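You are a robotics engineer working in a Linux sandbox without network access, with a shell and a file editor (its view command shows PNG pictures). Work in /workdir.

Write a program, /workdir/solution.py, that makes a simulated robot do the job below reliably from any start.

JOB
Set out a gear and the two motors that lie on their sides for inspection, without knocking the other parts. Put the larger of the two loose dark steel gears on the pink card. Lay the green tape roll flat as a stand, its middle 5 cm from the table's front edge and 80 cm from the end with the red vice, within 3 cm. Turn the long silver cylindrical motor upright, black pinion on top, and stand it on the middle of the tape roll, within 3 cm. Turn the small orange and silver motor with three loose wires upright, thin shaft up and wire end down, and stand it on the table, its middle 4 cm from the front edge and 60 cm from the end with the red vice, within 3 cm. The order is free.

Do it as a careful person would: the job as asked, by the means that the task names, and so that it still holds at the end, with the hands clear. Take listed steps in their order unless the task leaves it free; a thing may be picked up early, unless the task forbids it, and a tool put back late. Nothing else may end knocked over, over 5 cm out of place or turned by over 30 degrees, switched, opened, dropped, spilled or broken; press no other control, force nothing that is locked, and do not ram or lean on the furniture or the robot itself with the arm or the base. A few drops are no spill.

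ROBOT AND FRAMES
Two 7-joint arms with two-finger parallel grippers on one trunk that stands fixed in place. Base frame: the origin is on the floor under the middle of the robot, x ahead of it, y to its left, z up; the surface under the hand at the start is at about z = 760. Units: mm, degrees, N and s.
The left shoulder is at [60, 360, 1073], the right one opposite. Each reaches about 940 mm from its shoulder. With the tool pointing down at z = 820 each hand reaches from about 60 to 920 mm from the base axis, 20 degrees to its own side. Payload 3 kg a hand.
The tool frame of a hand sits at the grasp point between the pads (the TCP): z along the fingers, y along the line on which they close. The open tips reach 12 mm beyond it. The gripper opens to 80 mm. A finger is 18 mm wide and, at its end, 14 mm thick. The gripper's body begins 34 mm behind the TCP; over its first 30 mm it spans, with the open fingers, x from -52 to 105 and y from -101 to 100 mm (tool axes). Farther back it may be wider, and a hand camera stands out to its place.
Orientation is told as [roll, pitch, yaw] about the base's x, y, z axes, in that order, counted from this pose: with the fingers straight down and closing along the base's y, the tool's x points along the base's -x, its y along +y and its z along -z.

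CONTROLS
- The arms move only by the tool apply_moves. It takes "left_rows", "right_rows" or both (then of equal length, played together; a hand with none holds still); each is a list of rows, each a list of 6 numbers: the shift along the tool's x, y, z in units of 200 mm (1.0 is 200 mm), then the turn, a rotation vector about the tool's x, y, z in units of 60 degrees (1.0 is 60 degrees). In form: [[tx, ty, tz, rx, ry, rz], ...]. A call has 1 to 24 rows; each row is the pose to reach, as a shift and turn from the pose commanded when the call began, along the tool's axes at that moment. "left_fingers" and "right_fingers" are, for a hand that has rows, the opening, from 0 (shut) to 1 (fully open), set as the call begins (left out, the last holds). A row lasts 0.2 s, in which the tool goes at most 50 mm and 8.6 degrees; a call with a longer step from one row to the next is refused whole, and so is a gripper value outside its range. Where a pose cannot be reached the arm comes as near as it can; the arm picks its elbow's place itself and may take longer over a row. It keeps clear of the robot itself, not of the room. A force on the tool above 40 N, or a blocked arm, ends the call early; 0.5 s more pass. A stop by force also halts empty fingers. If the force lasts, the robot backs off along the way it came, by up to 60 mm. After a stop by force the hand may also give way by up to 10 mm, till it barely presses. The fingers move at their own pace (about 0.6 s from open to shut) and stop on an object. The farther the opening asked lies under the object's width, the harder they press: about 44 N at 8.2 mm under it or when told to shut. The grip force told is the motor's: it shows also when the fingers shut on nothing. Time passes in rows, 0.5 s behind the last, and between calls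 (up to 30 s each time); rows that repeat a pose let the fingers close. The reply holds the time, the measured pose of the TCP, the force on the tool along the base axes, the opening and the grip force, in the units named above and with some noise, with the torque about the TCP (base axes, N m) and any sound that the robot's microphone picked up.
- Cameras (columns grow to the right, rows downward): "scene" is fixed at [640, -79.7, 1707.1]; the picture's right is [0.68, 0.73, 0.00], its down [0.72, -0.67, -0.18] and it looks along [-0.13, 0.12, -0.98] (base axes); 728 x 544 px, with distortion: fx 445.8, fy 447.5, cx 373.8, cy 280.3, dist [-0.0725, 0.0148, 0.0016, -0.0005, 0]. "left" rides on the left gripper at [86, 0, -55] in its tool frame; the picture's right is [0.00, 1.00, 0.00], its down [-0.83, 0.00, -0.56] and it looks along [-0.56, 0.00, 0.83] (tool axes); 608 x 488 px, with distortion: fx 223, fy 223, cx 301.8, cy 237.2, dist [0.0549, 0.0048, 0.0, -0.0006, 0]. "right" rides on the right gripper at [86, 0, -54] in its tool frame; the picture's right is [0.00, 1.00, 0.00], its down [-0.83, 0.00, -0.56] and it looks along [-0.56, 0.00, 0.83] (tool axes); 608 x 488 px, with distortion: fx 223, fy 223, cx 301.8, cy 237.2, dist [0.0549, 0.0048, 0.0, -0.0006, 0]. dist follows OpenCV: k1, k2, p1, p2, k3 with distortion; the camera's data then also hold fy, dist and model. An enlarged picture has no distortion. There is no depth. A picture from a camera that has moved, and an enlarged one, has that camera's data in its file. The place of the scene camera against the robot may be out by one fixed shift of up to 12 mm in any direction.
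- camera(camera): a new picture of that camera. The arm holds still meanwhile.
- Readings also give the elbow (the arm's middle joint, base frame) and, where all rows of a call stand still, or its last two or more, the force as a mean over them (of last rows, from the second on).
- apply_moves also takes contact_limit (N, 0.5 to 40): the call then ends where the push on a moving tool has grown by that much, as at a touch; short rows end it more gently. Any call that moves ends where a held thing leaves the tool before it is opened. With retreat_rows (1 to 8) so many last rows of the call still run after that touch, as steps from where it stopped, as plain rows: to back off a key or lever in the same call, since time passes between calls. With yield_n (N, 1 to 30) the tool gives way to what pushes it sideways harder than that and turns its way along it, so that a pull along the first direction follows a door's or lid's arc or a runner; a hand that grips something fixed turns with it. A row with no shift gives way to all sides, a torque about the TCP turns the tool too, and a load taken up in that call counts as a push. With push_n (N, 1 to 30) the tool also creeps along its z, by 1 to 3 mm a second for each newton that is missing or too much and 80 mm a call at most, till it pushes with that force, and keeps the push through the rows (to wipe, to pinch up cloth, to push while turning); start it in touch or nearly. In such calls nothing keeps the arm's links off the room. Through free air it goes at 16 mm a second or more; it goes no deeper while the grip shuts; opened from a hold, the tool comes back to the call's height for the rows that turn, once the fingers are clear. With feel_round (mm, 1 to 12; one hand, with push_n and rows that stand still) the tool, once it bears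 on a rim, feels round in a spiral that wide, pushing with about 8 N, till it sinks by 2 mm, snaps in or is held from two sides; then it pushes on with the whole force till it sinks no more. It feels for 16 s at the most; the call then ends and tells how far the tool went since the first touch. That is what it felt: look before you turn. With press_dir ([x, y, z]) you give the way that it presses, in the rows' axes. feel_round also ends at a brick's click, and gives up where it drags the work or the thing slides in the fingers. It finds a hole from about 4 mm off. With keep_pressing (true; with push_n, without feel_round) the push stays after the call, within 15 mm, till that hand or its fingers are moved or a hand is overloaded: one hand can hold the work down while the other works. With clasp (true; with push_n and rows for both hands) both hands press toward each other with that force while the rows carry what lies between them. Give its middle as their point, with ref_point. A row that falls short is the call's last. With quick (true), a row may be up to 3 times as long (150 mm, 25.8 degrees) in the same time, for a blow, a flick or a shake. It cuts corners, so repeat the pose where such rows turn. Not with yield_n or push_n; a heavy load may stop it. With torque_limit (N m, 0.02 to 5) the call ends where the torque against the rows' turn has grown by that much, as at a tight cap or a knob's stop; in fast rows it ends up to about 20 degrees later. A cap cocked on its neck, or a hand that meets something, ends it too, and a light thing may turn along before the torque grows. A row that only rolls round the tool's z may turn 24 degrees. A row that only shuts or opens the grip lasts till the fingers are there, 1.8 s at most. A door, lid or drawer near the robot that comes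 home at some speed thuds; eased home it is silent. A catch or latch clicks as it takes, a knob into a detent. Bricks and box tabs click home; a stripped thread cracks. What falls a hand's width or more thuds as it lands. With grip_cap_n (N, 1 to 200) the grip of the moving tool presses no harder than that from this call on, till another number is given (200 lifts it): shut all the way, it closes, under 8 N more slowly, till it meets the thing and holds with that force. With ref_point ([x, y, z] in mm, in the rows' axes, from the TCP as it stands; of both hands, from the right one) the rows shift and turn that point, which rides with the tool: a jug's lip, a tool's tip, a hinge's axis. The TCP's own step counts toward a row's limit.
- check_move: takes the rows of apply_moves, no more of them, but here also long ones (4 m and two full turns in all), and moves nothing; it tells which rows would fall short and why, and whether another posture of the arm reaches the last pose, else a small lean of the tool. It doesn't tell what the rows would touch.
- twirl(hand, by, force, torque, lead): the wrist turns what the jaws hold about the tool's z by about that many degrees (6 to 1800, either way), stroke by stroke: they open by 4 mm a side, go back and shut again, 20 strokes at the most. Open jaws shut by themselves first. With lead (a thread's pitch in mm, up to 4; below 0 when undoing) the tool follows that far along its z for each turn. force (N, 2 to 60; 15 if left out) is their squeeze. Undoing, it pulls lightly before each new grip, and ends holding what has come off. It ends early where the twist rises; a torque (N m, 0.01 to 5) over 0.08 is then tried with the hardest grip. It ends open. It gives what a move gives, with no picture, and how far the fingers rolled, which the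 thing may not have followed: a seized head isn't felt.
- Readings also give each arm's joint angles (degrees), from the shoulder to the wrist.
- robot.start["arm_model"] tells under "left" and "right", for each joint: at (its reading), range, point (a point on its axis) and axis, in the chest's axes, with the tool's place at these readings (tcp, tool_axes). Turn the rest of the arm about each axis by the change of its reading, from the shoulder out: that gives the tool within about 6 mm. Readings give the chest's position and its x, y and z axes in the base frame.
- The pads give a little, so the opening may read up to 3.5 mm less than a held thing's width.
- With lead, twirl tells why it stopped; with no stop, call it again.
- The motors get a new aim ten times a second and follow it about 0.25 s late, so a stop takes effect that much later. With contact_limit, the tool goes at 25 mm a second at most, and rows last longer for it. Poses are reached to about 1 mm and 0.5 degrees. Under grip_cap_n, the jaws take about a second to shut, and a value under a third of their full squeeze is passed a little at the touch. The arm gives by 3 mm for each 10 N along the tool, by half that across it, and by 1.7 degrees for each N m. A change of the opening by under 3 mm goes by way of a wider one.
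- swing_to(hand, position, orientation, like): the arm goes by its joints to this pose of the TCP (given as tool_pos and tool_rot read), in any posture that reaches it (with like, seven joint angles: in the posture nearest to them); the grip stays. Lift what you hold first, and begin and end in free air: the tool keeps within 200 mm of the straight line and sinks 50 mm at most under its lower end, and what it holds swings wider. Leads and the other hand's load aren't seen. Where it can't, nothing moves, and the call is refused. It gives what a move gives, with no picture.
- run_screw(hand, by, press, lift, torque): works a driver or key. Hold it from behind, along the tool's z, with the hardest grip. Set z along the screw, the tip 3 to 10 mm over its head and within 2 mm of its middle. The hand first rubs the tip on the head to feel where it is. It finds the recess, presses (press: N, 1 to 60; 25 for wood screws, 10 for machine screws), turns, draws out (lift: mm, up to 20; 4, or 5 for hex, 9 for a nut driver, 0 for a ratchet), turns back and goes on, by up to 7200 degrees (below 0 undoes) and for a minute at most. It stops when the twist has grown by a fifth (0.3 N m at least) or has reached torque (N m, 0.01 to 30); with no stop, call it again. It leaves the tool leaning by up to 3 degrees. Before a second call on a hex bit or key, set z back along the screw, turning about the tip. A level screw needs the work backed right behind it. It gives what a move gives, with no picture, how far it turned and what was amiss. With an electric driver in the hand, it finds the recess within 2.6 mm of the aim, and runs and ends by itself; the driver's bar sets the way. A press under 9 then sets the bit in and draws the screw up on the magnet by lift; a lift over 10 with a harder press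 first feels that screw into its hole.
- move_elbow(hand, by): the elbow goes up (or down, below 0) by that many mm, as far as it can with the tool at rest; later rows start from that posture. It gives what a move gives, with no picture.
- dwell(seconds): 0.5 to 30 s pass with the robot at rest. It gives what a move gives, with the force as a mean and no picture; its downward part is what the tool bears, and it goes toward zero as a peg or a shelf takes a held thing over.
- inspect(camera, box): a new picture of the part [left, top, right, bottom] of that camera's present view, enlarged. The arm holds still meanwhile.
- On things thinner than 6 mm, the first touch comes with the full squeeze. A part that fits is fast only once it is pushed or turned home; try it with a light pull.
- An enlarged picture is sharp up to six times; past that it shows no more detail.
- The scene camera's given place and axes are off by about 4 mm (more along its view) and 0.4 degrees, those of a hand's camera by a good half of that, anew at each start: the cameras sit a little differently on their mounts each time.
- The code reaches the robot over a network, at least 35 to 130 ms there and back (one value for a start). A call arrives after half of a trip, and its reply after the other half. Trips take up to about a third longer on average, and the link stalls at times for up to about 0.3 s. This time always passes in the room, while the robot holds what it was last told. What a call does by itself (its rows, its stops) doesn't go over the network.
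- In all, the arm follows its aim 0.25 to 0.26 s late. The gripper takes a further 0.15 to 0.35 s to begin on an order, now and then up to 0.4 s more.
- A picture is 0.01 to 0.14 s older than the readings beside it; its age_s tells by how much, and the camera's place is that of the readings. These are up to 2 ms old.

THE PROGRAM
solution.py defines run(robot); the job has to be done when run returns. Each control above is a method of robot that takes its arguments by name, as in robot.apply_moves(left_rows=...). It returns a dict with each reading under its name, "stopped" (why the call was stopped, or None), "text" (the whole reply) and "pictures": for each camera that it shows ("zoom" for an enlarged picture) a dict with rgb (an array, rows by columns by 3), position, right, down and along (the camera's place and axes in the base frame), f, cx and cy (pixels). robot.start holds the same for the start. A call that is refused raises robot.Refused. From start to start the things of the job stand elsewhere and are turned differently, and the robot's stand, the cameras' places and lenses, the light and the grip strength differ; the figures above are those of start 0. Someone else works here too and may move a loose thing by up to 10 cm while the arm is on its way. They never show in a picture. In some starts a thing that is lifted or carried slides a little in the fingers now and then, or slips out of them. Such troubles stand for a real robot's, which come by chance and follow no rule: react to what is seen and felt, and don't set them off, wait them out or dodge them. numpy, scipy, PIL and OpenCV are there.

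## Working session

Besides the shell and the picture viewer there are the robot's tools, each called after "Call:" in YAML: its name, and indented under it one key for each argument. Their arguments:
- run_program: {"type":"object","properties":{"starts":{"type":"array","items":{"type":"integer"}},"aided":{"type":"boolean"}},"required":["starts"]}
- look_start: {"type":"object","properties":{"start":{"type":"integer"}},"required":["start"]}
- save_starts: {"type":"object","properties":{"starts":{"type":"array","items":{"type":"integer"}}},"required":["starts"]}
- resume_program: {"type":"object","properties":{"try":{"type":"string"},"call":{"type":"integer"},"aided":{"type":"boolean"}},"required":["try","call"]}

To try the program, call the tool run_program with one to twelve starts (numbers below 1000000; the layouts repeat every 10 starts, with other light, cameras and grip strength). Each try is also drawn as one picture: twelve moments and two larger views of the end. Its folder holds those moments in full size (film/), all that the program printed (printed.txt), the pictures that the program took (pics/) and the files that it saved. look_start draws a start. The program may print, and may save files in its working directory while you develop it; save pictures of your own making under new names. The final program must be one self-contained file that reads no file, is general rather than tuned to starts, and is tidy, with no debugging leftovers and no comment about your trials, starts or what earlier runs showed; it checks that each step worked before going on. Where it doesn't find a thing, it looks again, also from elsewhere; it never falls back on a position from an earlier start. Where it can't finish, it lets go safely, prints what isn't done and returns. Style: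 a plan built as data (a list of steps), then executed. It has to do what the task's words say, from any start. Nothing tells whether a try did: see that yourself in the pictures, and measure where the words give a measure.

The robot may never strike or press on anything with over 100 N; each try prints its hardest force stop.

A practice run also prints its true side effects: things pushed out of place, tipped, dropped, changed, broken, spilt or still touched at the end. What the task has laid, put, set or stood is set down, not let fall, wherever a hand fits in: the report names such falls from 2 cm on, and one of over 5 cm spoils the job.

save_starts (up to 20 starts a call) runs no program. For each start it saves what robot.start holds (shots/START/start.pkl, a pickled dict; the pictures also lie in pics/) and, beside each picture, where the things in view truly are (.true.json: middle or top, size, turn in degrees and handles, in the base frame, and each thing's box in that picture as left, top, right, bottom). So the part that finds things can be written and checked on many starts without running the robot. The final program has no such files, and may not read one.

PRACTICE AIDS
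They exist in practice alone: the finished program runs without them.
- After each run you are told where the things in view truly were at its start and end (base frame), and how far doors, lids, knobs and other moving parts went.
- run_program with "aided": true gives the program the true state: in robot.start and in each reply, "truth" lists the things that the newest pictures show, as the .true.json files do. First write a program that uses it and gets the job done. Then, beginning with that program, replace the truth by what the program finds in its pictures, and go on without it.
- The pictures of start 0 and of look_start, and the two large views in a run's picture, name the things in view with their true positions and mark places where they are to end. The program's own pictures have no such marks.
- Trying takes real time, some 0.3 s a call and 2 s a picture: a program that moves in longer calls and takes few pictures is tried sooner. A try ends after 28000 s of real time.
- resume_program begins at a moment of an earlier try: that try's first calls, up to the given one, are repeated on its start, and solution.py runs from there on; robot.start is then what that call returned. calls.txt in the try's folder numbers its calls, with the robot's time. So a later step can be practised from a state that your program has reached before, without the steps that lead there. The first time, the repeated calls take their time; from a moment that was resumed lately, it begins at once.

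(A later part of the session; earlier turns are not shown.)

Call:
run_program:
  starts: [25,20]

```text
start 25: the program ran to its end; ended at 456 s after 348 calls; force stops 0; side effects: none; picture: runs/010_start25/film.png
truly, at the start (base frame, mm): large spur gear middle [458.0, 147.0, 768.0], turned -172.0 degrees; index card middle [681.0, 100.0, 760.0], turned 79.0 degrees; insulating tape middle [438.0, -253.0, 769.0], turned 114.0 degrees; table front strip top [530.0, -200.0, 760.0], turned -90.0 degrees; brushed motor middle [724.0, -81.0, 779.0], turned 91.0 degrees; brushless motor middle [755.0, -18.0, 775.0], turned 177.0 degrees; rubber stamp middle [720.0, 230.0, 794.0], turned -90.0 degrees; hollow-ended pulley middle [738.0, -201.0, 790.0], turned to 0.0 degrees (shut 0.0, open 360.0); five-way motor plug middle [712.0, -216.0, 764.0], turned -13.0 degrees; motor lead middle [717.0, -244.0, 766.0]; pinion middle [743.0, -279.0, 790.0], turned to -0.0 degrees (shut 0.0, open 360.0); ferrite-lead round stepper motor middle [740.0, -201.0, 770.0], turned -91.0 degrees; brass-pinion round stepper motor middle [742.0, -278.0, 771.0], turned -146.0 degrees; motor lead middle [771.0, -195.0, 771.0]; pinion middle [803.0, -218.0, 787.0], turned to -0.0 degrees (shut 0.0, open 360.0); pinion middle [792.0, -291.0, 784.0], turned to -0.0 degrees (shut 0.0, open 360.0)
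truly, at the end (base frame, mm): large spur gear middle [681.0, 100.0, 768.0], turned 174.0 degrees; index card middle [681.0, 100.0, 760.0], turned 79.0 degrees; insulating tape middle [457.0, -121.0, 769.0], turned 123.0 degrees; table front strip top [530.0, -200.0, 760.0], turned -90.0 degrees; brushed motor middle [458.0, -123.0, 804.0], turned 60.0 degrees; brushless motor middle [448.0, 78.0, 764.0], turned 113.0 degrees; vice jaw middle [400.0, 590.0, 830.0], slid to 0.0 (shut 0.0, open 80.0); tester power key middle [714.0, -700.0, 814.0], slid to -0.0 (shut 0.0, open 2.0); tester speed dial middle [745.0, -710.0, 821.0], turned to 0.0 degrees (shut 0.0, open 120.0); pinion middle [743.0, -279.0, 790.0], turned to -0.0 degrees (shut 0.0, open 360.0); tester run key middle [714.0, -731.0, 814.0], slid to -0.0 (shut 0.0, open 2.0); end-stop block middle [804.0, -346.0, 773.0], turned -90.0 degrees; brass-pinion round stepper motor middle [742.0, -278.0, 771.0], turned -146.0 degrees; pinion middle [792.0, -291.0, 784.0], turned to -0.0 degrees (shut 0.0, open 360.0); parts scale tare button middle [834.0, 345.0, 779.0], slid to -0.0 (shut 0.0, open 2.0); tester ohm key middle [714.0, -762.0, 814.0], slid to -0.0 (shut 0.0, open 2.0)
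truly, parts that move: hollow-ended pulley turns from 0 (shut) to 360 (open) degrees: 0 at the start, 0 to 0 on the way, 0 at the end; pinion turns from 0 (shut) to 360 (open) degrees: -0 at the start, -0 to -0 on the way, -0 at the end; pinion turns from 0 (shut) to 360 (open) degrees: -0 at the start, -0 to -0 on the way, -0 at the end; pinion turns from 0 (shut) to 360 (open) degrees: -0 at the start, -0 to -0 on the way, -0 at the end; parts scale tare button slides from 0 (shut) to 2 (open) mm: -0 at the start, -0 to -0 on the way, -0 at the end; motor bell turns from 0 (shut) to 360 (open) degrees: 0.1 at the start, 0.1 to 1.4 on the way, 0.4 at the end; large flanged pulley turns from 0 (shut) to 360 (open) degrees: 0 at the start, 0 to 0 on the way, 0 at the end; vice jaw slides from 0 (shut) to 80 (open) mm: 0 at the start, 0 to 0 on the way, 0 at the end
put the large gear on the pink card: the large gear is no longer where it was
All steps are done.

start 20: the program ran to its end; ended at 455 s after 342 calls; force stops 0; side effects: none; picture: runs/010_start20/film.png
truly, at the start (base frame, mm): large spur gear middle [751.0, 267.0, 768.0], turned -169.0 degrees; index card middle [770.0, 70.0, 760.0], turned -90.0 degrees; insulating tape middle [659.0, -13.0, 769.0], turned -86.0 degrees; table front strip top [630.0, -250.0, 760.0], turned -90.0 degrees; brushed motor middle [824.0, -131.0, 779.0], turned 91.0 degrees; brushless motor middle [855.0, -68.0, 775.0], turned 177.0 degrees; hollow-ended pulley middle [838.0, -251.0, 790.0], turned to 0.0 degrees (shut 0.0, open 360.0); five-way motor plug middle [812.0, -266.0, 764.0], turned -13.0 degrees; pinion middle [843.0, -329.0, 790.0], turned to -0.0 degrees (shut 0.0, open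 360.0); motor lead middle [817.0, -294.0, 766.0]; ferrite-lead round stepper motor middle [840.0, -251.0, 770.0], turned -91.0 degrees; brass-pinion round stepper motor middle [842.0, -328.0, 771.0], turned -146.0 degrees; vice jaw middle [500.0, 540.0, 830.0], slid to 0.0 (shut 0.0, open 80.0); motor lead middle [871.0, -245.0, 771.0]; pinion middle [892.0, -341.0, 784.0], turned to -0.0 degrees (shut 0.0, open 360.0); pinion middle [903.0, -268.0, 787.0], turned to -0.0 degrees (shut 0.0, open 360.0)
truly, at the end (base frame, mm): large spur gear middle [771.0, 70.0, 768.0], turned -154.0 degrees; index card middle [770.0, 70.0, 760.0], turned -90.0 degrees; insulating tape middle [558.0, -169.0, 769.0], turned -96.0 degrees; table front strip top [630.0, -250.0, 760.0], turned -90.0 degrees; brushed motor middle [557.0, -169.0, 804.0], turned 69.0 degrees; brushless motor middle [547.0, 30.0, 764.0], turned 114.0 degrees; vice jaw middle [500.0, 540.0, 830.0], slid to 0.0 (shut 0.0, open 80.0); vice screw bar middle [425.0, 540.0, 806.0], turned to 0.0 degrees (shut 0.0, open 200.0); pinion middle [557.0, -169.0, 841.0], turned to 0.0 degrees (shut 0.0, open 360.0); pinion middle [843.0, -329.0, 790.0], turned to -0.0 degrees (shut 0.0, open 360.0); brass-pinion round stepper motor middle [842.0, -328.0, 771.0], turned -146.0 degrees; motor lead middle [817.0, -294.0, 766.0]; five-way motor plug middle [812.0, -266.0, 764.0], turned -13.0 degrees; pinion middle [892.0, -341.0, 784.0], turned to -0.0 degrees (shut 0.0, open 360.0); hollow-ended pulley middle [838.0, -251.0, 790.0], turned to 0.0 degrees (shut 0.0, open 360.0); end-stop block middle [904.0, -396.0, 773.0], turned -90.0 degrees
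truly, parts that move: hollow-ended pulley turns from 0 (shut) to 360 (open) degrees: 0 at the start, 0 to 0 on the way, 0 at the end; pinion turns from 0 (shut) to 360 (open) degrees: -0 at the start, -0 to -0 on the way, -0 at the end; vice jaw slides from 0 (shut) to 80 (open) mm: 0 at the start, 0 to 0 on the way, 0 at the end; pinion turns from 0 (shut) to 360 (open) degrees: -0 at the start, -0 to -0 on the way, -0 at the end; pinion turns from 0 (shut) to 360 (open) degrees: -0 at the start, -0 to -0 on the way, -0 at the end; vice screw bar turns from 0 (shut) to 200 (open) degrees: 0 at the start, 0 to 0 on the way, 0 at the end; tester power key slides from 0 (shut) to 2 (open) mm: -0 at the start, -0 to -0 on the way, -0 at the end; pinion turns from 0 (shut) to 360 (open) degrees: -0 at the start, -0 to -0 on the way, 0 at the end
put the large gear on the pink card: the large gear is no longer where it was
All steps are done.
```

```bash
cd /workdir; ls; ls runs | tail; wc -l prog.py tail.py solution.py; cat tail.py
```

```text
base0.py
base1.py
base2.py
collect1.py
cs.py
ds.py
main.py
meas.py
mont.py
pics
prog.py
runs
shots
solution.py
start0
summ.py
t1.py
t10.py
t2.py
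t3.py
t4.py
t5.py
t6.py
t7.py
t8.py
t9.py
tail.py
v
vis.py
008_start23
008_start24
008_start25
008_start26
008_start27
008_start28
008_start29
009_start2
010_start20
010_start25
  1031 prog.py
    52 tail.py
  1083 solution.py
  2166 total


# ==== DEV TAIL
import pickle as _pk, time as _time, traceback as _tb
_run=run; _log=[]; _T=[0.0]
np.set_printoptions(precision=1,suppress=True,linewidth=250)
def L(*a): _log.append('%6.1f #%d '%(_T[0],len(_rec))+' '.join(map(str,a)))
def _p(p): return '%s az %.0f el %.0f s %.2f'%(p.centre,p.azimuth,p.elevation,p.score) if isinstance(p,Pose) else str(p)
_rec=[]
class _Proxy:
    def __init__(s,r): s.r=r; s.start=r.start; s.Refused=r.Refused; s.keep('start',{},r.start)
    def keep(s,n,k,o):
        o=dict(o)
        if 'pictures' in o: o['pictures']={c:dict(p,rgb=cv2.imencode('.png',p['rgb'],[cv2.IMWRITE_PNG_COMPRESSION,1])[1]) for c,p in o['pictures'].items()}
        _rec.append((n,k,o)); _T[0]=o.get('time_s',_T[0])
    def __getattr__(s,n):
        def f(**k):
            try: o=getattr(s.r,n)(**k)
            except s.Refused as e: _rec.append((n,k,{'refused':str(e)})); L('REFUSED',n,e); raise
            s.keep(n,k,o)
            if n=='check_move' and 'short' in o['text']: L('CHECK',o['text'][:170])
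            if n=='swing_to': L('  swing',o[k['hand']+'_joint angles'],o['stopped'])
            return o
        return f
def _wrap(owner,name,fmt):
    g=globals(); f=getattr(owner,name) if owner else g[name]
    def w(*a,**k):
        try: r=f(*a,**k)
        except Trouble as e:
            if name in('advance','move'): L('TROUBLE',name,str(e)[:100],fmt(None,*a,**k))
            raise
        L(fmt(r,*a,**k)); return r
    if owner: setattr(owner,name,staticmethod(w) if isinstance(owner.__dict__[name],staticmethod) else w)
    else: g[name]=w
_wrap(None,'measure',lambda r,sh,v,n,**k:'MEASURE %s %s from %s'%(sh.name,_p(r),n))
_wrap(None,'locate',lambda r,sh,v,*a:'  locate %s %d %s'%(sh.name,len(v),_p(r[0])))
_wrap(None,'fit',lambda r,sh,v,c,*a,**k:('PRE %s %s'%(_p(r[0]),r[0].centre-c[0]) if len(c)==1 else '  fit '+_p(r[0])))
_wrap(None,'camera_error',lambda r,*a:'CAL %s %.2f'%r)
_wrap(None,'find_table',lambda r,*a:'TABLE %s'%(r and (r.corner,round(float(bearing(r.inward)),2)),))
_wrap(None,'find_card',lambda r,*a:'CARD %s'%(r,))
_wrap(Job,'in_hand',lambda r,sh,v,arm,e:'INHAND %s expected %s'%(_p(r),_p(e)))
_wrap(Job,'advance',lambda r,s,st:'STEP %s %s -> %s'%(st.thing,st.place,r))
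_wrap(Planner,'way',lambda r,s,g,p:'WAY %s cost %.1f w %.0f grip %s via %s place %s room %.0f'%(g.arm.name,g.cost,g.width,g.hand.round(),r[1].round(),p.round(),s.room(s.pose.centre)))
_wrap(Arm,'move',lambda r,s,h,*a,**k:'  move %s %s %s gap %s %s'%(s.name,s.pose,np.round(s.joints).astype(int),s.gap,'touch' if r else ''))
_wrap(Arm,'lower',lambda r,s,z:'LOWER %s to %.1f at %s gap %s'%(r,z,s.pose,s.gap))
_wrap(Arm,'fingers',lambda r,s,o:'  fingers %.0f gap %s'%(o,s.gap))
def run(robot):
    t=_time.process_time()
    try: _run(_Proxy(robot))
    except Exception: L('CRASH',_tb.format_exc()); print('CRASH')
    L('END cpu %.0f'%(_time.process_time()-t))
    open('log.txt','w').write('\n'.join(_log)+'\n'); _pk.dump(_rec,open('rec.pkl','wb'))
```

```bash
cd /workdir; sed -n 1,520p prog.py
```

```text
"""Sets out a gear, a roll of tape and two motors for inspection.

Every step of PLAN runs the same loop: find the thing by fitting its outline to close views, see whether it is where
it belongs, and if not, plan one transfer round the other things, carry it out low over the table and look again.
Units are mm and degrees, in the robot's base frame.
"""
from contextlib import suppress
from dataclasses import dataclass
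from itertools import chain

import cv2
import numpy as np
from scipy.spatial.transform import Rotation


@dataclass(frozen=True)
class Step:
    text: str
    thing: str
    place: object     # 'card', 'tape', 'open', or the distances from the front edge and from the end with the vice
    margin: float     # how near to its place the thing has to be; for 'open', how far from other things


PLAN = [
    Step('put the large gear on the pink card', 'gear', 'card', 13),
    Step('lay the tape roll as a stand', 'tape', (50, 800), 16),
    Step('take the long motor out from among the other parts', 'long', 'open', 72),
    Step('stand the small motor on the table', 'small', (40, 600), 16),
    Step('stand the long motor on the tape roll', 'long', 'tape', 8),
]

TRIES, ROUNDS = 10, 4
TABLE = 760.0
OVER_PARTS, OVER_VICE = TABLE + 155, TABLE + 235    # heights at which an empty hand travels
LIFT = 12                     # how high a thing is carried
OFF_THE_EDGE = 8              # places by the table's edge are aimed at this much farther in
WIDE_OPEN = 80.0
PAD_BEYOND_TCP = 3.0
FULL_STRETCH = 716
CELL = 3.0                    # of the map of what stands on the table
CRAMPED = 8.0                 # cost of a grip from which a motor is first moved into the open
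LIKELY, SURE = 0.36, 0.42     # scores of a fit
UP = np.array([0.0, 0.0, 1.0])
RNG = np.random.default_rng(0)


class Trouble(Exception):
    """Something went wrong that another try may mend."""


class Missing(Trouble):
    """Something cannot be found or reached."""


# ---------------------------------------------------------------- seeing

@dataclass(frozen=True)
class Shape:
    """A solid of revolution. Places along its axis count from the middle of its body."""
    name: str
    ends: tuple       # where it stands when upright, and its top
    drums: tuple      # (radius, from, to); the first one is the body
    rims: tuple       # (radius, place) of circles that show as edges
    paint: tuple      # (colour, radius, place, weight) of rings with a known colour
    marks: tuple      # (colour, radius, place) of rings that have a colour somewhere
    rests: tuple      # (height of the middle, elevation of the axis) in which it may rest
    grain: float      # size of the finest detail to match

    @property
    def radius(self):
        return self.drums[0][0]


SHAPES = {
    'gear': Shape('large gear', ends=(-4, 12), drums=((25.5, -4, 3), (9, 4, 12)),
                  rims=((26, -4), (9, 12), (3.7, 12)),
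                  paint=(('rough', 24, 3, 1), ('dark', 1.5, 12, 0.5), ('bare', 35, 0, 2)),
                  marks=(), rests=((4, 90),), grain=0.9),
    'tape': Shape('tape roll', ends=(-9.5, 9.5), drums=((31, -9.5, 9.5),),
                  rims=((31, -9.5), (31, 9.5), (20, 9.5), (17.5, 9.5)),
                  paint=(('green', 28, 9.5, 1), ('green', 23, 9.5, 1)),
                  marks=(), rests=((9.5, 90),), grain=0.5),
    'long': Shape('long motor', ends=(-25.6, 41), drums=((18.5, -25.6, 27.5), (3.5, 32, 41)),
                  rims=((18.4, -25.6), (18.3, 27.6), (3.3, 41), (6.5, 30), (5, -29)),
                  paint=(('steel', 18.5, -21, 1), ('steel', 18.5, -8, 1), ('steel', 18.5, 26, 0.5),
                         ('steel', 13, 28, 1), ('dark', 1.5, 38, 1)),
                  marks=(('brass', 12, -29),), rests=((18.5, 0), (30, 90), (45, 90)), grain=0.5),
    'small': Shape('small motor', ends=(-21, 27.3), drums=((14, -15, 9), (1.6, 14, 27)),
                   rims=((13, -17.7), (14, -13), (14, -3.7), (14, -1.5), (14, 8.2), (10, 13.5), (1.6, 27)),
                   paint=(('orange', 14, -15.5, 1), ('orange', 13, 10, 1), ('orange', 4, 14, 0.5),
                          ('plain', 14, -8, 0.5), ('plain', 14, 3, 0.5)),
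                   marks=(('red', 21, -16),), rests=((14.5, 0), (21, 90)), grain=0.5),
}

# Colours as log(red / green) + i log(blue / green), relative to the table top.
HUES = {'green': -0.50 - 0.32j, 'steel': -0.09 + 0.12j, 'pink': 0.11 + 0.11j,
        'orange': 0.42 - 0.37j, 'red': 0.80 + 0.15j, 'brass': 0.16 - 0.55j}


def unit(v):
    return v / np.maximum(np.linalg.norm(v, axis=-1, keepdims=True), 1e-9)


def direction(azimuth, elevation=0.0):
    a, e = np.radians(azimuth), np.radians(elevation)
    return np.array([np.cos(a) * np.cos(e), np.sin(a) * np.cos(e), np.sin(e)])


def bearing(v):
    return np.degrees(np.arctan2(v[1], v[0]))


def wrap(angle):
    return (angle + 180) % 360 - 180


def apart(a, b):
    return np.linalg.norm(a[..., :2] - b[..., :2], axis=-1)


def blur(image, sigma):
    return cv2.GaussianBlur(image, (0, 0), max(sigma, 0.7))


def disc(radius):
    size = 2 * max(1, int(round(radius))) + 1
    return cv2.getStructuringElement(cv2.MORPH_ELLIPSE, (size, size))


class View:
    """One picture with its camera, in colours that are relative to the table top."""

    def __init__(self, picture, focus, tint=None, shift=0.0):
        self.picture = picture
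        self.origin = np.array(picture['position'], float) + shift
        self.axes = np.array([picture[k] for k in ('right', 'down', 'along')], float)
        self.scale = picture['f'] / max((focus - self.origin) @ self.axes[2], 50.0)
        light = np.log(picture['rgb'].astype(np.float32) + 8)
        tone = np.dstack([light[..., 0] - light[..., 1], light[..., 2] - light[..., 1], light.mean(2)])
        self.tint = np.median(tone[::4, ::4], (0, 1)) if tint is None else tint
        self.tone = tone - np.float32(self.tint)
        self.maps = {}

    def project(self, points):
        x, y, depth = np.moveaxis((points - self.origin) @ self.axes.T, -1, 0)
        depth = np.maximum(depth, 1.0)
        x, y, p = x / depth, y / depth, self.picture
        k1, k2 = p.get('dist', (0, 0))[:2]
        r2 = np.minimum(x * x + y * y, 4.0)
        gain = 1 + (k1 + k2 * r2) * r2
        return p['f'] * x * gain + p['cx'], p.get('fy', p['f']) * y * gain + p['cy']

    def read(self, image, points, outside=0):
        u, v = self.project(points)
        return cv2.remap(image, np.float32(u), np.float32(v), cv2.INTER_LINEAR, borderValue=outside)

    def colour(self, name):
        """How much each pixel has one of the HUES, or is 'plain' (no hue), 'dark', 'rough' or 'bare'."""
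        if name not in self.maps:
            tone = blur(self.tone, 0.25 * self.scale)
            hue, light = tone[..., 0] + 1j * tone[..., 1] + 1e-6, tone[..., 2]
            if name in HUES:
                off = np.log(hue / HUES[name])
                self.maps[name] = np.float32(np.exp(-(off.real / 0.8) ** 4 - (off.imag / 0.4) ** 4))
            else:
                plain = np.exp(-(abs(hue) / 0.25) ** 4)
                dark = np.clip(-2 * light - 0.8, 0, 1)
                rough = np.clip(3 * cv2.morphologyEx(light, cv2.MORPH_GRADIENT, disc(2 * self.scale)) - 0.6, 0, 1)
                self.maps.update(plain=plain, wood=np.exp(-(abs(hue) / 0.06) ** 4), dark=plain * dark, rough=rough,
                                 bare=plain * (1 - dark) * (1 - rough))
        return self.maps[name]

    def edges(self, grain, faint):
        """Edges of that fineness as (cos, sin) of twice their normal's angle, about 1 long on any clear edge."""
        if (grain, faint) not in self.maps:
            sigma = max(grain * self.scale, 0.7)
            smooth = blur(self.tone * np.float32([4, 4, 1]), sigma)
            gx, gy = (cv2.Sobel(smooth, -1, i, 1 - i, scale=sigma / 8) for i in (1, 0))
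            xx, yy, xy = (gx * gx).sum(2), (gy * gy).sum(2), (gx * gy).sum(2)
            peak = cv2.dilate(xx + yy, disc(1.5 * sigma)) + faint ** 2
            self.maps[grain, faint] = np.dstack([(xx - yy) / peak, 2 * xy / peak])
        return self.maps[grain, faint]

    def edge_match(self, points, steps, grain, faint=0.08):
        """How well the picture has an edge through each point along its step, and how long that step looks."""
        du, dv = np.subtract(self.project(points + 0.1 * steps), self.project(points))
        square = du * du + dv * dv + 1e-12
        field = self.read(self.edges(grain, faint), points)
        return (field[..., 0] * (dv * dv - du * du) - field[..., 1] * 2 * du * dv) / square, np.sqrt(square)

    def outline_match(self, points, steps, grain, seen=1.0):
        match, length = self.edge_match(points, steps, grain)
        return (match * length * seen).sum(1) / ((length * seen).sum(1) + 1e-9)


@dataclass
class Pose:
    centre: np.ndarray
    axis: np.ndarray
    score: float = 0.0

    @property
    def azimuth(self):
        return bearing(self.axis)

    @property
    def elevation(self):
        return np.degrees(np.arcsin(np.clip(self.axis[2], -1, 1)))

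    @property
    def standing(self):
        return bool(self.elevation > 60)


def by_score(pose):
    return -pose.score


def ring(radius, place, count):
    turn = (np.arange(count) + 0.5) * 2 * np.pi / count
    return np.c_[radius * np.cos(turn), radius * np.sin(turn), np.full(count, place)]


def in_sight(shape, points, eye):
    """Which points the shape's own body does not hide from the eye, all in the shape's frame."""
    radius, low, high = shape.drums[0]
    x, y, z = np.moveaxis(points, -1, 0)
    dx, dy, dz = np.moveaxis(eye[:, None] - points, -1, 0) + 1e-6
    a, b = dx * dx + dy * dy, x * dx + y * dy
    root = np.sqrt(np.maximum(b * b - a * (x * x + y * y - (radius - 0.1) ** 2), 0))
    t1, t2 = (low + 0.1 - z) / dz, (high - 0.1 - z) / dz
    enter = np.maximum(np.maximum((-b - root) / a, np.minimum(t1, t2)), 0)
    return enter >= np.minimum((root - b) / a, np.maximum(t1, t2))


def likeness(shape, view, centres, axes, grain):
    """How well each pose of the shape explains the view, from 0 to 1."""
    sight = view.origin - centres
    side = unit(np.cross(axes, sight))
    frames = np.stack([np.cross(side, axes), side, axes], 1)
    eye = np.einsum('nij,nj->ni', frames, sight)
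    points, steps = [], []
    for radius, place in shape.rims:
        count = int(8 + 0.7 * radius)
        circle = ring(radius, place, count)
        points.append(np.broadcast_to(circle, (len(eye), count, 3)))
        steps.append(np.cross(UP, circle) * 2 * np.pi / count)
    for radius, low, high in shape.drums:
        count = int(2 + (high - low) / 7)
        cos = np.minimum(radius / eye[:, :1], 1)
        places = low + (np.arange(count) + 0.5) * (high - low) / count
        for sign in (1, -1):
            points.append(np.stack(np.broadcast_arrays(radius * cos, sign * radius * np.sqrt(1 - cos ** 2), places), -1))
            steps.append(np.tile(UP * (high - low) / count, (count, 1)))
    points = np.concatenate(points, 1)
    outline = view.outline_match(centres[:, None] + points @ frames, np.vstack(steps) @ frames, grain,
                                 in_sight(shape, points, eye))
    found = expected = 1e-9
    for colour, radius, place, weight in shape.paint:
        circle = ring(radius, place, 10)
        facing = unit(eye)[:, :1] ** 2 if radius == shape.drums[0][0] else 1
        seen = weight * facing * in_sight(shape, circle, eye)
        found = found + (seen * view.read(view.colour(colour), centres[:, None] + circle @ frames)).sum(1)
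        expected = expected + seen.sum(1)
    for colour, radius, place in shape.marks:
        circle = ring(radius, place, 30)
        seen = 6 * in_sight(shape, circle, eye)
        near = cv2.dilate(view.colour(colour), disc(2 * grain * view.scale))
        found = found + (seen * view.read(near, centres[:, None] + circle @ frames)).max(1)
        expected = expected + seen.max(1)
    return (0.3 + 0.7 * outline) * np.tanh(2.5 * (found / expected) ** 1.5)


def fit(shape, views, centres, axes, normal=None, tries=8):
    """Refines the best of the given poses, freely or only in the plane with this normal. The best comes first."""
    turns = np.eye(3) if normal is None else np.outer(normal, normal)
    shifts = np.eye(3) if normal is None else np.eye(3) - turns

    def rate(c, a, grain):
        return np.mean([likeness(shape, view, c, a, grain) for view in views], 0)

    scores = np.concatenate([rate(centres[i:i + 1000], axes[i:i + 1000], 2.0) for i in range(0, len(centres), 1000)])
    picked = []
    while len(picked) < tries and scores.max() > -1:
        best = scores.argmax()
        picked.append(best)
        scores[(np.linalg.norm(centres - centres[best], axis=1) < 9) & (axes @ axes[best] > 0.85)] = -1
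    centres, axes, rows = centres[picked], axes[picked], np.arange(len(picked))
    for spread in np.geomspace(2.0, 0.12, 14):
        jitter = RNG.normal(0, spread, (2, len(rows), 40, 3))
        jitter[:, :, 0] = 0
        c = centres[:, None] + jitter[0] @ shifts
        a = unit(axes[:, None] + np.cross(jitter[1] @ turns, axes[:, None]) / 25)
        grain = max(shape.grain, 2.0 if spread > 1.2 else 1.0 if spread > 0.5 else 0)
        scores = rate(c.reshape(-1, 3), a.reshape(-1, 3), grain).reshape(len(rows), -1)
        centres, axes = c[rows, scores.argmax(1)], a[rows, scores.argmax(1)]
    return sorted(map(Pose, centres, axes, scores.max(1)), key=by_score)


def resting_poses(shape, spots):
    """Centres and axes of all the ways in which the shape may rest on these spots of the table."""
    centres, axes = [], []
    for height, elevation in shape.rests:
        for azimuth in range(0, 360, 360 if elevation == 90 else 15):
            centres.append(np.c_[spots, np.full(len(spots), TABLE + height)])
            axes.append(np.tile(direction(azimuth, elevation), (len(spots), 1)))
    return np.vstack(centres), np.vstack(axes)


def grid(low, high, step, height=0.0):
    x, y = np.meshgrid(np.arange(low[0], high[0], step), np.arange(low[1], high[1], step), indexing='ij')
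    return np.dstack([x, y, np.full(x.shape, TABLE + height)])


def locate(shape, views, low, high, count=150):
    """Poses of the shape between two corners on the table, tried where its colour is thickest."""
    cells = grid(low, high, 2.0, shape.rests[0][0] + 8)
    amount = np.mean([view.read(view.colour(shape.paint[0][0]), cells) for view in views], 0)
    amount = (blur(amount, 7) - 0.7 * blur(amount, 20))[::2, ::2].ravel()
    count *= 25 if len(shape.rests) == 1 else 1
    spots = cells[::2, ::2, :2].reshape(-1, 2)[np.argsort(-amount)[:count]]
    return fit(shape, views, *resting_poses(shape, spots), UP)


def measure(shape, views, near, reach=45):
    """The pose of the shape from several close views; one that is propped up on something has to fit clearly better."""
    resting = locate(shape, views, near - reach, near + reach)
    centres = np.array([pose.centre + lift * UP for pose in resting for lift in (0, 5, 10) for tip in range(5)])
    axes = unit(np.array([pose.axis + tip * UP for pose in resting for lift in range(3) for tip in (-0.6, -0.3, 0, 0.3, 0.6)]))
    propped = fit(shape, views, centres, axes)[0]
    return propped if propped.score > resting[0].score + 0.05 else resting[0]


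# Corners along the outline of an open finger's pad, in tool axes from the point between the pads.
PAD_OUTLINE = np.array([(9, 39.5, 6.5), (9, 49.5, 6.5), (9, 49.5, -8.8), (9, 48.3, -8.8),
                        (-9, 48.6, -8.7), (-9, 40.3, -8.7), (-9, 40.3, 6)])


def camera_error(view, point, frame):
    """How far a hand's camera sits from its given place, in tool axes, judged by where it sees the open pads."""
    sides = np.diff(PAD_OUTLINE, axis=0)
    points = np.vstack([PAD_OUTLINE[:-1] + t * sides for t in np.linspace(0.15, 0.85, 6)])
    points, steps = (np.vstack([v, v * [1, -1, 1]]) for v in (points, np.tile(sides, (6, 1))))
    lattice = np.mgrid[-7:8, -7:8, -7:8].reshape(3, -1).T
    error = np.zeros(3)
    for step, grain in ((1.5, 1.0), (0.2, 0.3)):
        errors = error + step * lattice
        scores = view.outline_match(point + (points - errors[:, None]) @ frame.T, steps @ frame.T, grain)
        error = errors[scores.argmax()]
    return error, scores.max()


def find_card(views, low, high):
    """The middle of the pink card, or None."""
    cells = grid(low, high, 2.0)
    pink = np.uint8(np.max([view.read(view.colour('pink'), cells) for view in views], 0) > 0.5)
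    pink = cv2.morphologyEx(cv2.morphologyEx(pink, cv2.MORPH_CLOSE, disc(2)), cv2.MORPH_OPEN, disc(2))
    patches = cv2.findContours(cv2.morphologyEx(pink, cv2.MORPH_CLOSE, disc(16)), cv2.RETR_EXTERNAL, cv2.CHAIN_APPROX_SIMPLE)[0]
    patch = max(patches, key=cv2.contourArea, default=None)
    if patch is None or cv2.contourArea(patch) < 1000:
        return None
    return cells[0, 0] + 2.0 * np.r_[cv2.minAreaRect(patch)[0][::-1], 0]


@dataclass
class Table:
    corner: np.ndarray    # where the front edge meets the end with the vice
    inward: np.ndarray
    along: np.ndarray
    vice: np.ndarray

    def spot(self, from_front, from_end):
        return self.corner + from_front * self.inward + from_end * self.along

    def depth(self, points):
        return (points - self.corner) @ self.inward

    def ahead(self, depth, y=0.0):
        """The point so far in from the front edge, and so far to the robot's left."""
        point = np.array([0.0, y, TABLE])
        return point + (depth - self.depth(point)) * self.inward

    @property
    def area(self):
        """Two corners of the part that the arms can work on."""
        return self.ahead(-10, -560), self.ahead(440, 560)


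def best_line(views, starts, runs):
    """Of the lines on the table top from each start along its run, the one that the views agree is an edge."""
    points = starts[:, None] + np.linspace(0, 1, 50)[:, None] * runs[:, None]
    match = sum(view.edge_match(points, unit(runs)[:, None], 2.5, 0.025)[0] for view in views)
    seen = sum(view.read(np.ones_like(view.tone[..., 0]), points) for view in views)
    scores = (match / np.maximum(seen, 2)).mean(1)
    return scores.argmax() if scores.max() > 0.25 else None


def find_table(views):
    """The table's front edge and its end with the red vice, from wide views of the hands. None if not seen."""
    cells = grid((200, -1100), (1000, 1100), 5.0, 20)
    red = blur(sum(view.read(view.colour('red'), cells) for view in views), 6)
    vice = cells.reshape(-1, 3)[red.argmax()]
    lines = [((x, 0, TABLE), direction(90 + turn)) for x in np.arange(280, 650, 1.5) for turn in np.arange(-10, 10.1, 0.25)]
    middles, ways = np.array(lines).transpose(1, 0, 2)
    front = best_line(views, middles - 400 * ways, 800 * ways)
    if front is None or red.max() < 0.8:
        return None
    inward, along = np.cross(ways[front], UP), -np.sign(vice[1]) * ways[front]
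    corners = middles[front] + ((vice - middles[front]) @ along - np.arange(250))[:, None] * along
    nearest = sorted(views, key=lambda view: np.linalg.norm(view.origin - vice))[:2]
    end = best_line(nearest, corners + 130 * inward, np.tile(200 * inward, (len(corners), 1)))
    return None if end is None else Table(corners[end], inward, along, vice)


def clutter(views, cells):
    """Cells that no view shows as bare table or card, leaving out what is as thin as a wire."""
    bare = np.max([view.read(np.maximum(view.colour('wood') * view.colour('bare'), view.colour('pink')), cells)
                   for view in views], 0)
    return cv2.morphologyEx(np.uint8(bare < 0.3), cv2.MORPH_OPEN, disc(2))


# ---------------------------------------------------------------- arms and cameras
# A hand's pose is [x, y, z, roll, pitch, yaw] of the point between the middles of its pads.

def hand_pose(point, pitch, yaw):
    return np.array([*point, 0.0, pitch, wrap(yaw)])


def frame_of(hand):
    return Rotation.from_euler('xyz', hand[3:], degrees=True).as_matrix() * [-1, 1, -1]


def backed(hand, by):
    return np.r_[hand[:3] - by * frame_of(hand)[:, 2], hand[3:]]


def at_height(hand, z):
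    return np.r_[hand[:2], z, hand[3:]]


def carried(pose, before, after):
    """Where a held thing is once the hand has gone from one pose to another."""
    turn = frame_of(after) @ frame_of(before).T
    return Pose(after[:3] + turn @ (pose.centre - before[:3]), turn @ pose.axis)


class Camera:
    def __init__(self, robot, name, arm=None):
        self.robot, self.name, self.arm = robot, name, arm
        self.first = View(robot.start['pictures'][name], TABLE * UP)
        self.first_mount = self.mount()
        self.tint, self.error = None, np.zeros(3)

    def mount(self):
        return (self.arm.pose[:3], frame_of(self.arm.pose)) if self.arm else (np.zeros(3), np.eye(3))

    def wide(self, focus):
        picture = self.robot.camera(camera=self.name)['pictures'][self.name]
        return View(picture, focus, self.tint, self.mount()[1] @ self.error)

    def zoom(self, focus, radius):
        (point, frame), (first_point, first_frame) = self.mount(), self.first_mount
        seen = first_point + first_frame @ (frame.T @ (focus - point) - self.error)
        height, width = self.first.tone.shape[:2]
        depth = max((seen - self.first.origin) @ self.first.axes[2], 1.0)
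        half = np.clip(radius * self.first.picture['f'] / depth, height / 12, height / 2)
        u, v = np.clip(self.first.project(seen), half, [width - half, height - half])
        box = [int(u - half), int(v - half), int(u + half), int(v + half)]
        return View(self.robot.inspect(camera=self.name, box=box)['pictures']['zoom'], focus, self.tint, frame @ self.error)


class Arm:
    def __init__(self, robot, name, side):
        self.robot, self.name, self.side = robot, name, side
        self.shoulder = np.array([60.0, 360.0 * side, 1073.0])
        self.easy_posture = list(robot.start[name + '_joint angles'])
        self.rest = hand_pose((600, 480 * side, 1080), 25, 0)
        self.shut = False
        self.note(robot.start)
        self.aim = self.pose
        self.camera = Camera(robot, name, self)

    def note(self, reply):
        self.pose = backed(np.r_[reply[self.name + '_tool_pos'], reply[self.name + '_tool_rot']], -PAD_BEYOND_TCP)
        self.gap = reply[self.name + '_finger_gap']
        self.joints = reply[self.name + '_joint angles']

    def stretch(self, hand):
        """The distance from the shoulder to the wrist."""
        pointing = frame_of(hand)[:, 2]
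        span = hand[:3] - 210 * pointing - self.shoulder
        return np.hypot(span @ pointing, np.linalg.norm(np.cross(span, pointing)) - 88)

    def strain(self, hand):
        """How awkward a pose is for this arm. A hand that points far outward is easier when turned aside."""
        stretch = self.stretch(hand)
        twist = wrap(hand[5] - bearing(hand[:3] - self.shoulder))
        if stretch > FULL_STRETCH or abs(twist) > 115 or abs(hand[4]) > 53:
            return np.inf
        twist = (twist - 50 * self.side) / 25 if hand[4] < -38 else twist / 70
        return twist ** 2 + (max(stretch - 660, 0) / 35) ** 2 + (max(400 - stretch, 0) / 60) ** 2

    def rows(self, hands):
        frame, start = frame_of(self.aim), backed(self.aim, PAD_BEYOND_TCP)
        return {self.name + '_rows': [
            np.r_[frame.T @ (backed(hand, PAD_BEYOND_TCP) - start)[:3] / 200,
                  Rotation.from_matrix(frame.T @ frame_of(hand)).as_rotvec(degrees=True) / 60].tolist() for hand in hands]}

    def can_follow(self, hands):
        legs = zip([self.aim] + hands, hands)
        hands = [a + (b - a) * t for a, b in legs for t in np.linspace(0, 1, 24 // len(hands) + 1)[1:]]
        return 'fall short' not in self.robot.check_move(**self.rows(hands))['text']

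    def move(self, hand, pace=30.0, opening=None, limit=None):
        """Goes straight to a pose at so many mm a row. With a force limit, tells whether a touch ended the move."""
        way = hand - self.aim
        count = int(max(2, np.ceil(np.linalg.norm(way[:3]) / pace), np.ceil(np.linalg.norm(way[3:]) / 5.5)))
        if count > 24:
            return self.move(self.aim + way / 2, pace, opening, limit) or self.move(hand, pace, opening, limit)
        shares = np.arange(1, count + 1) / count
```

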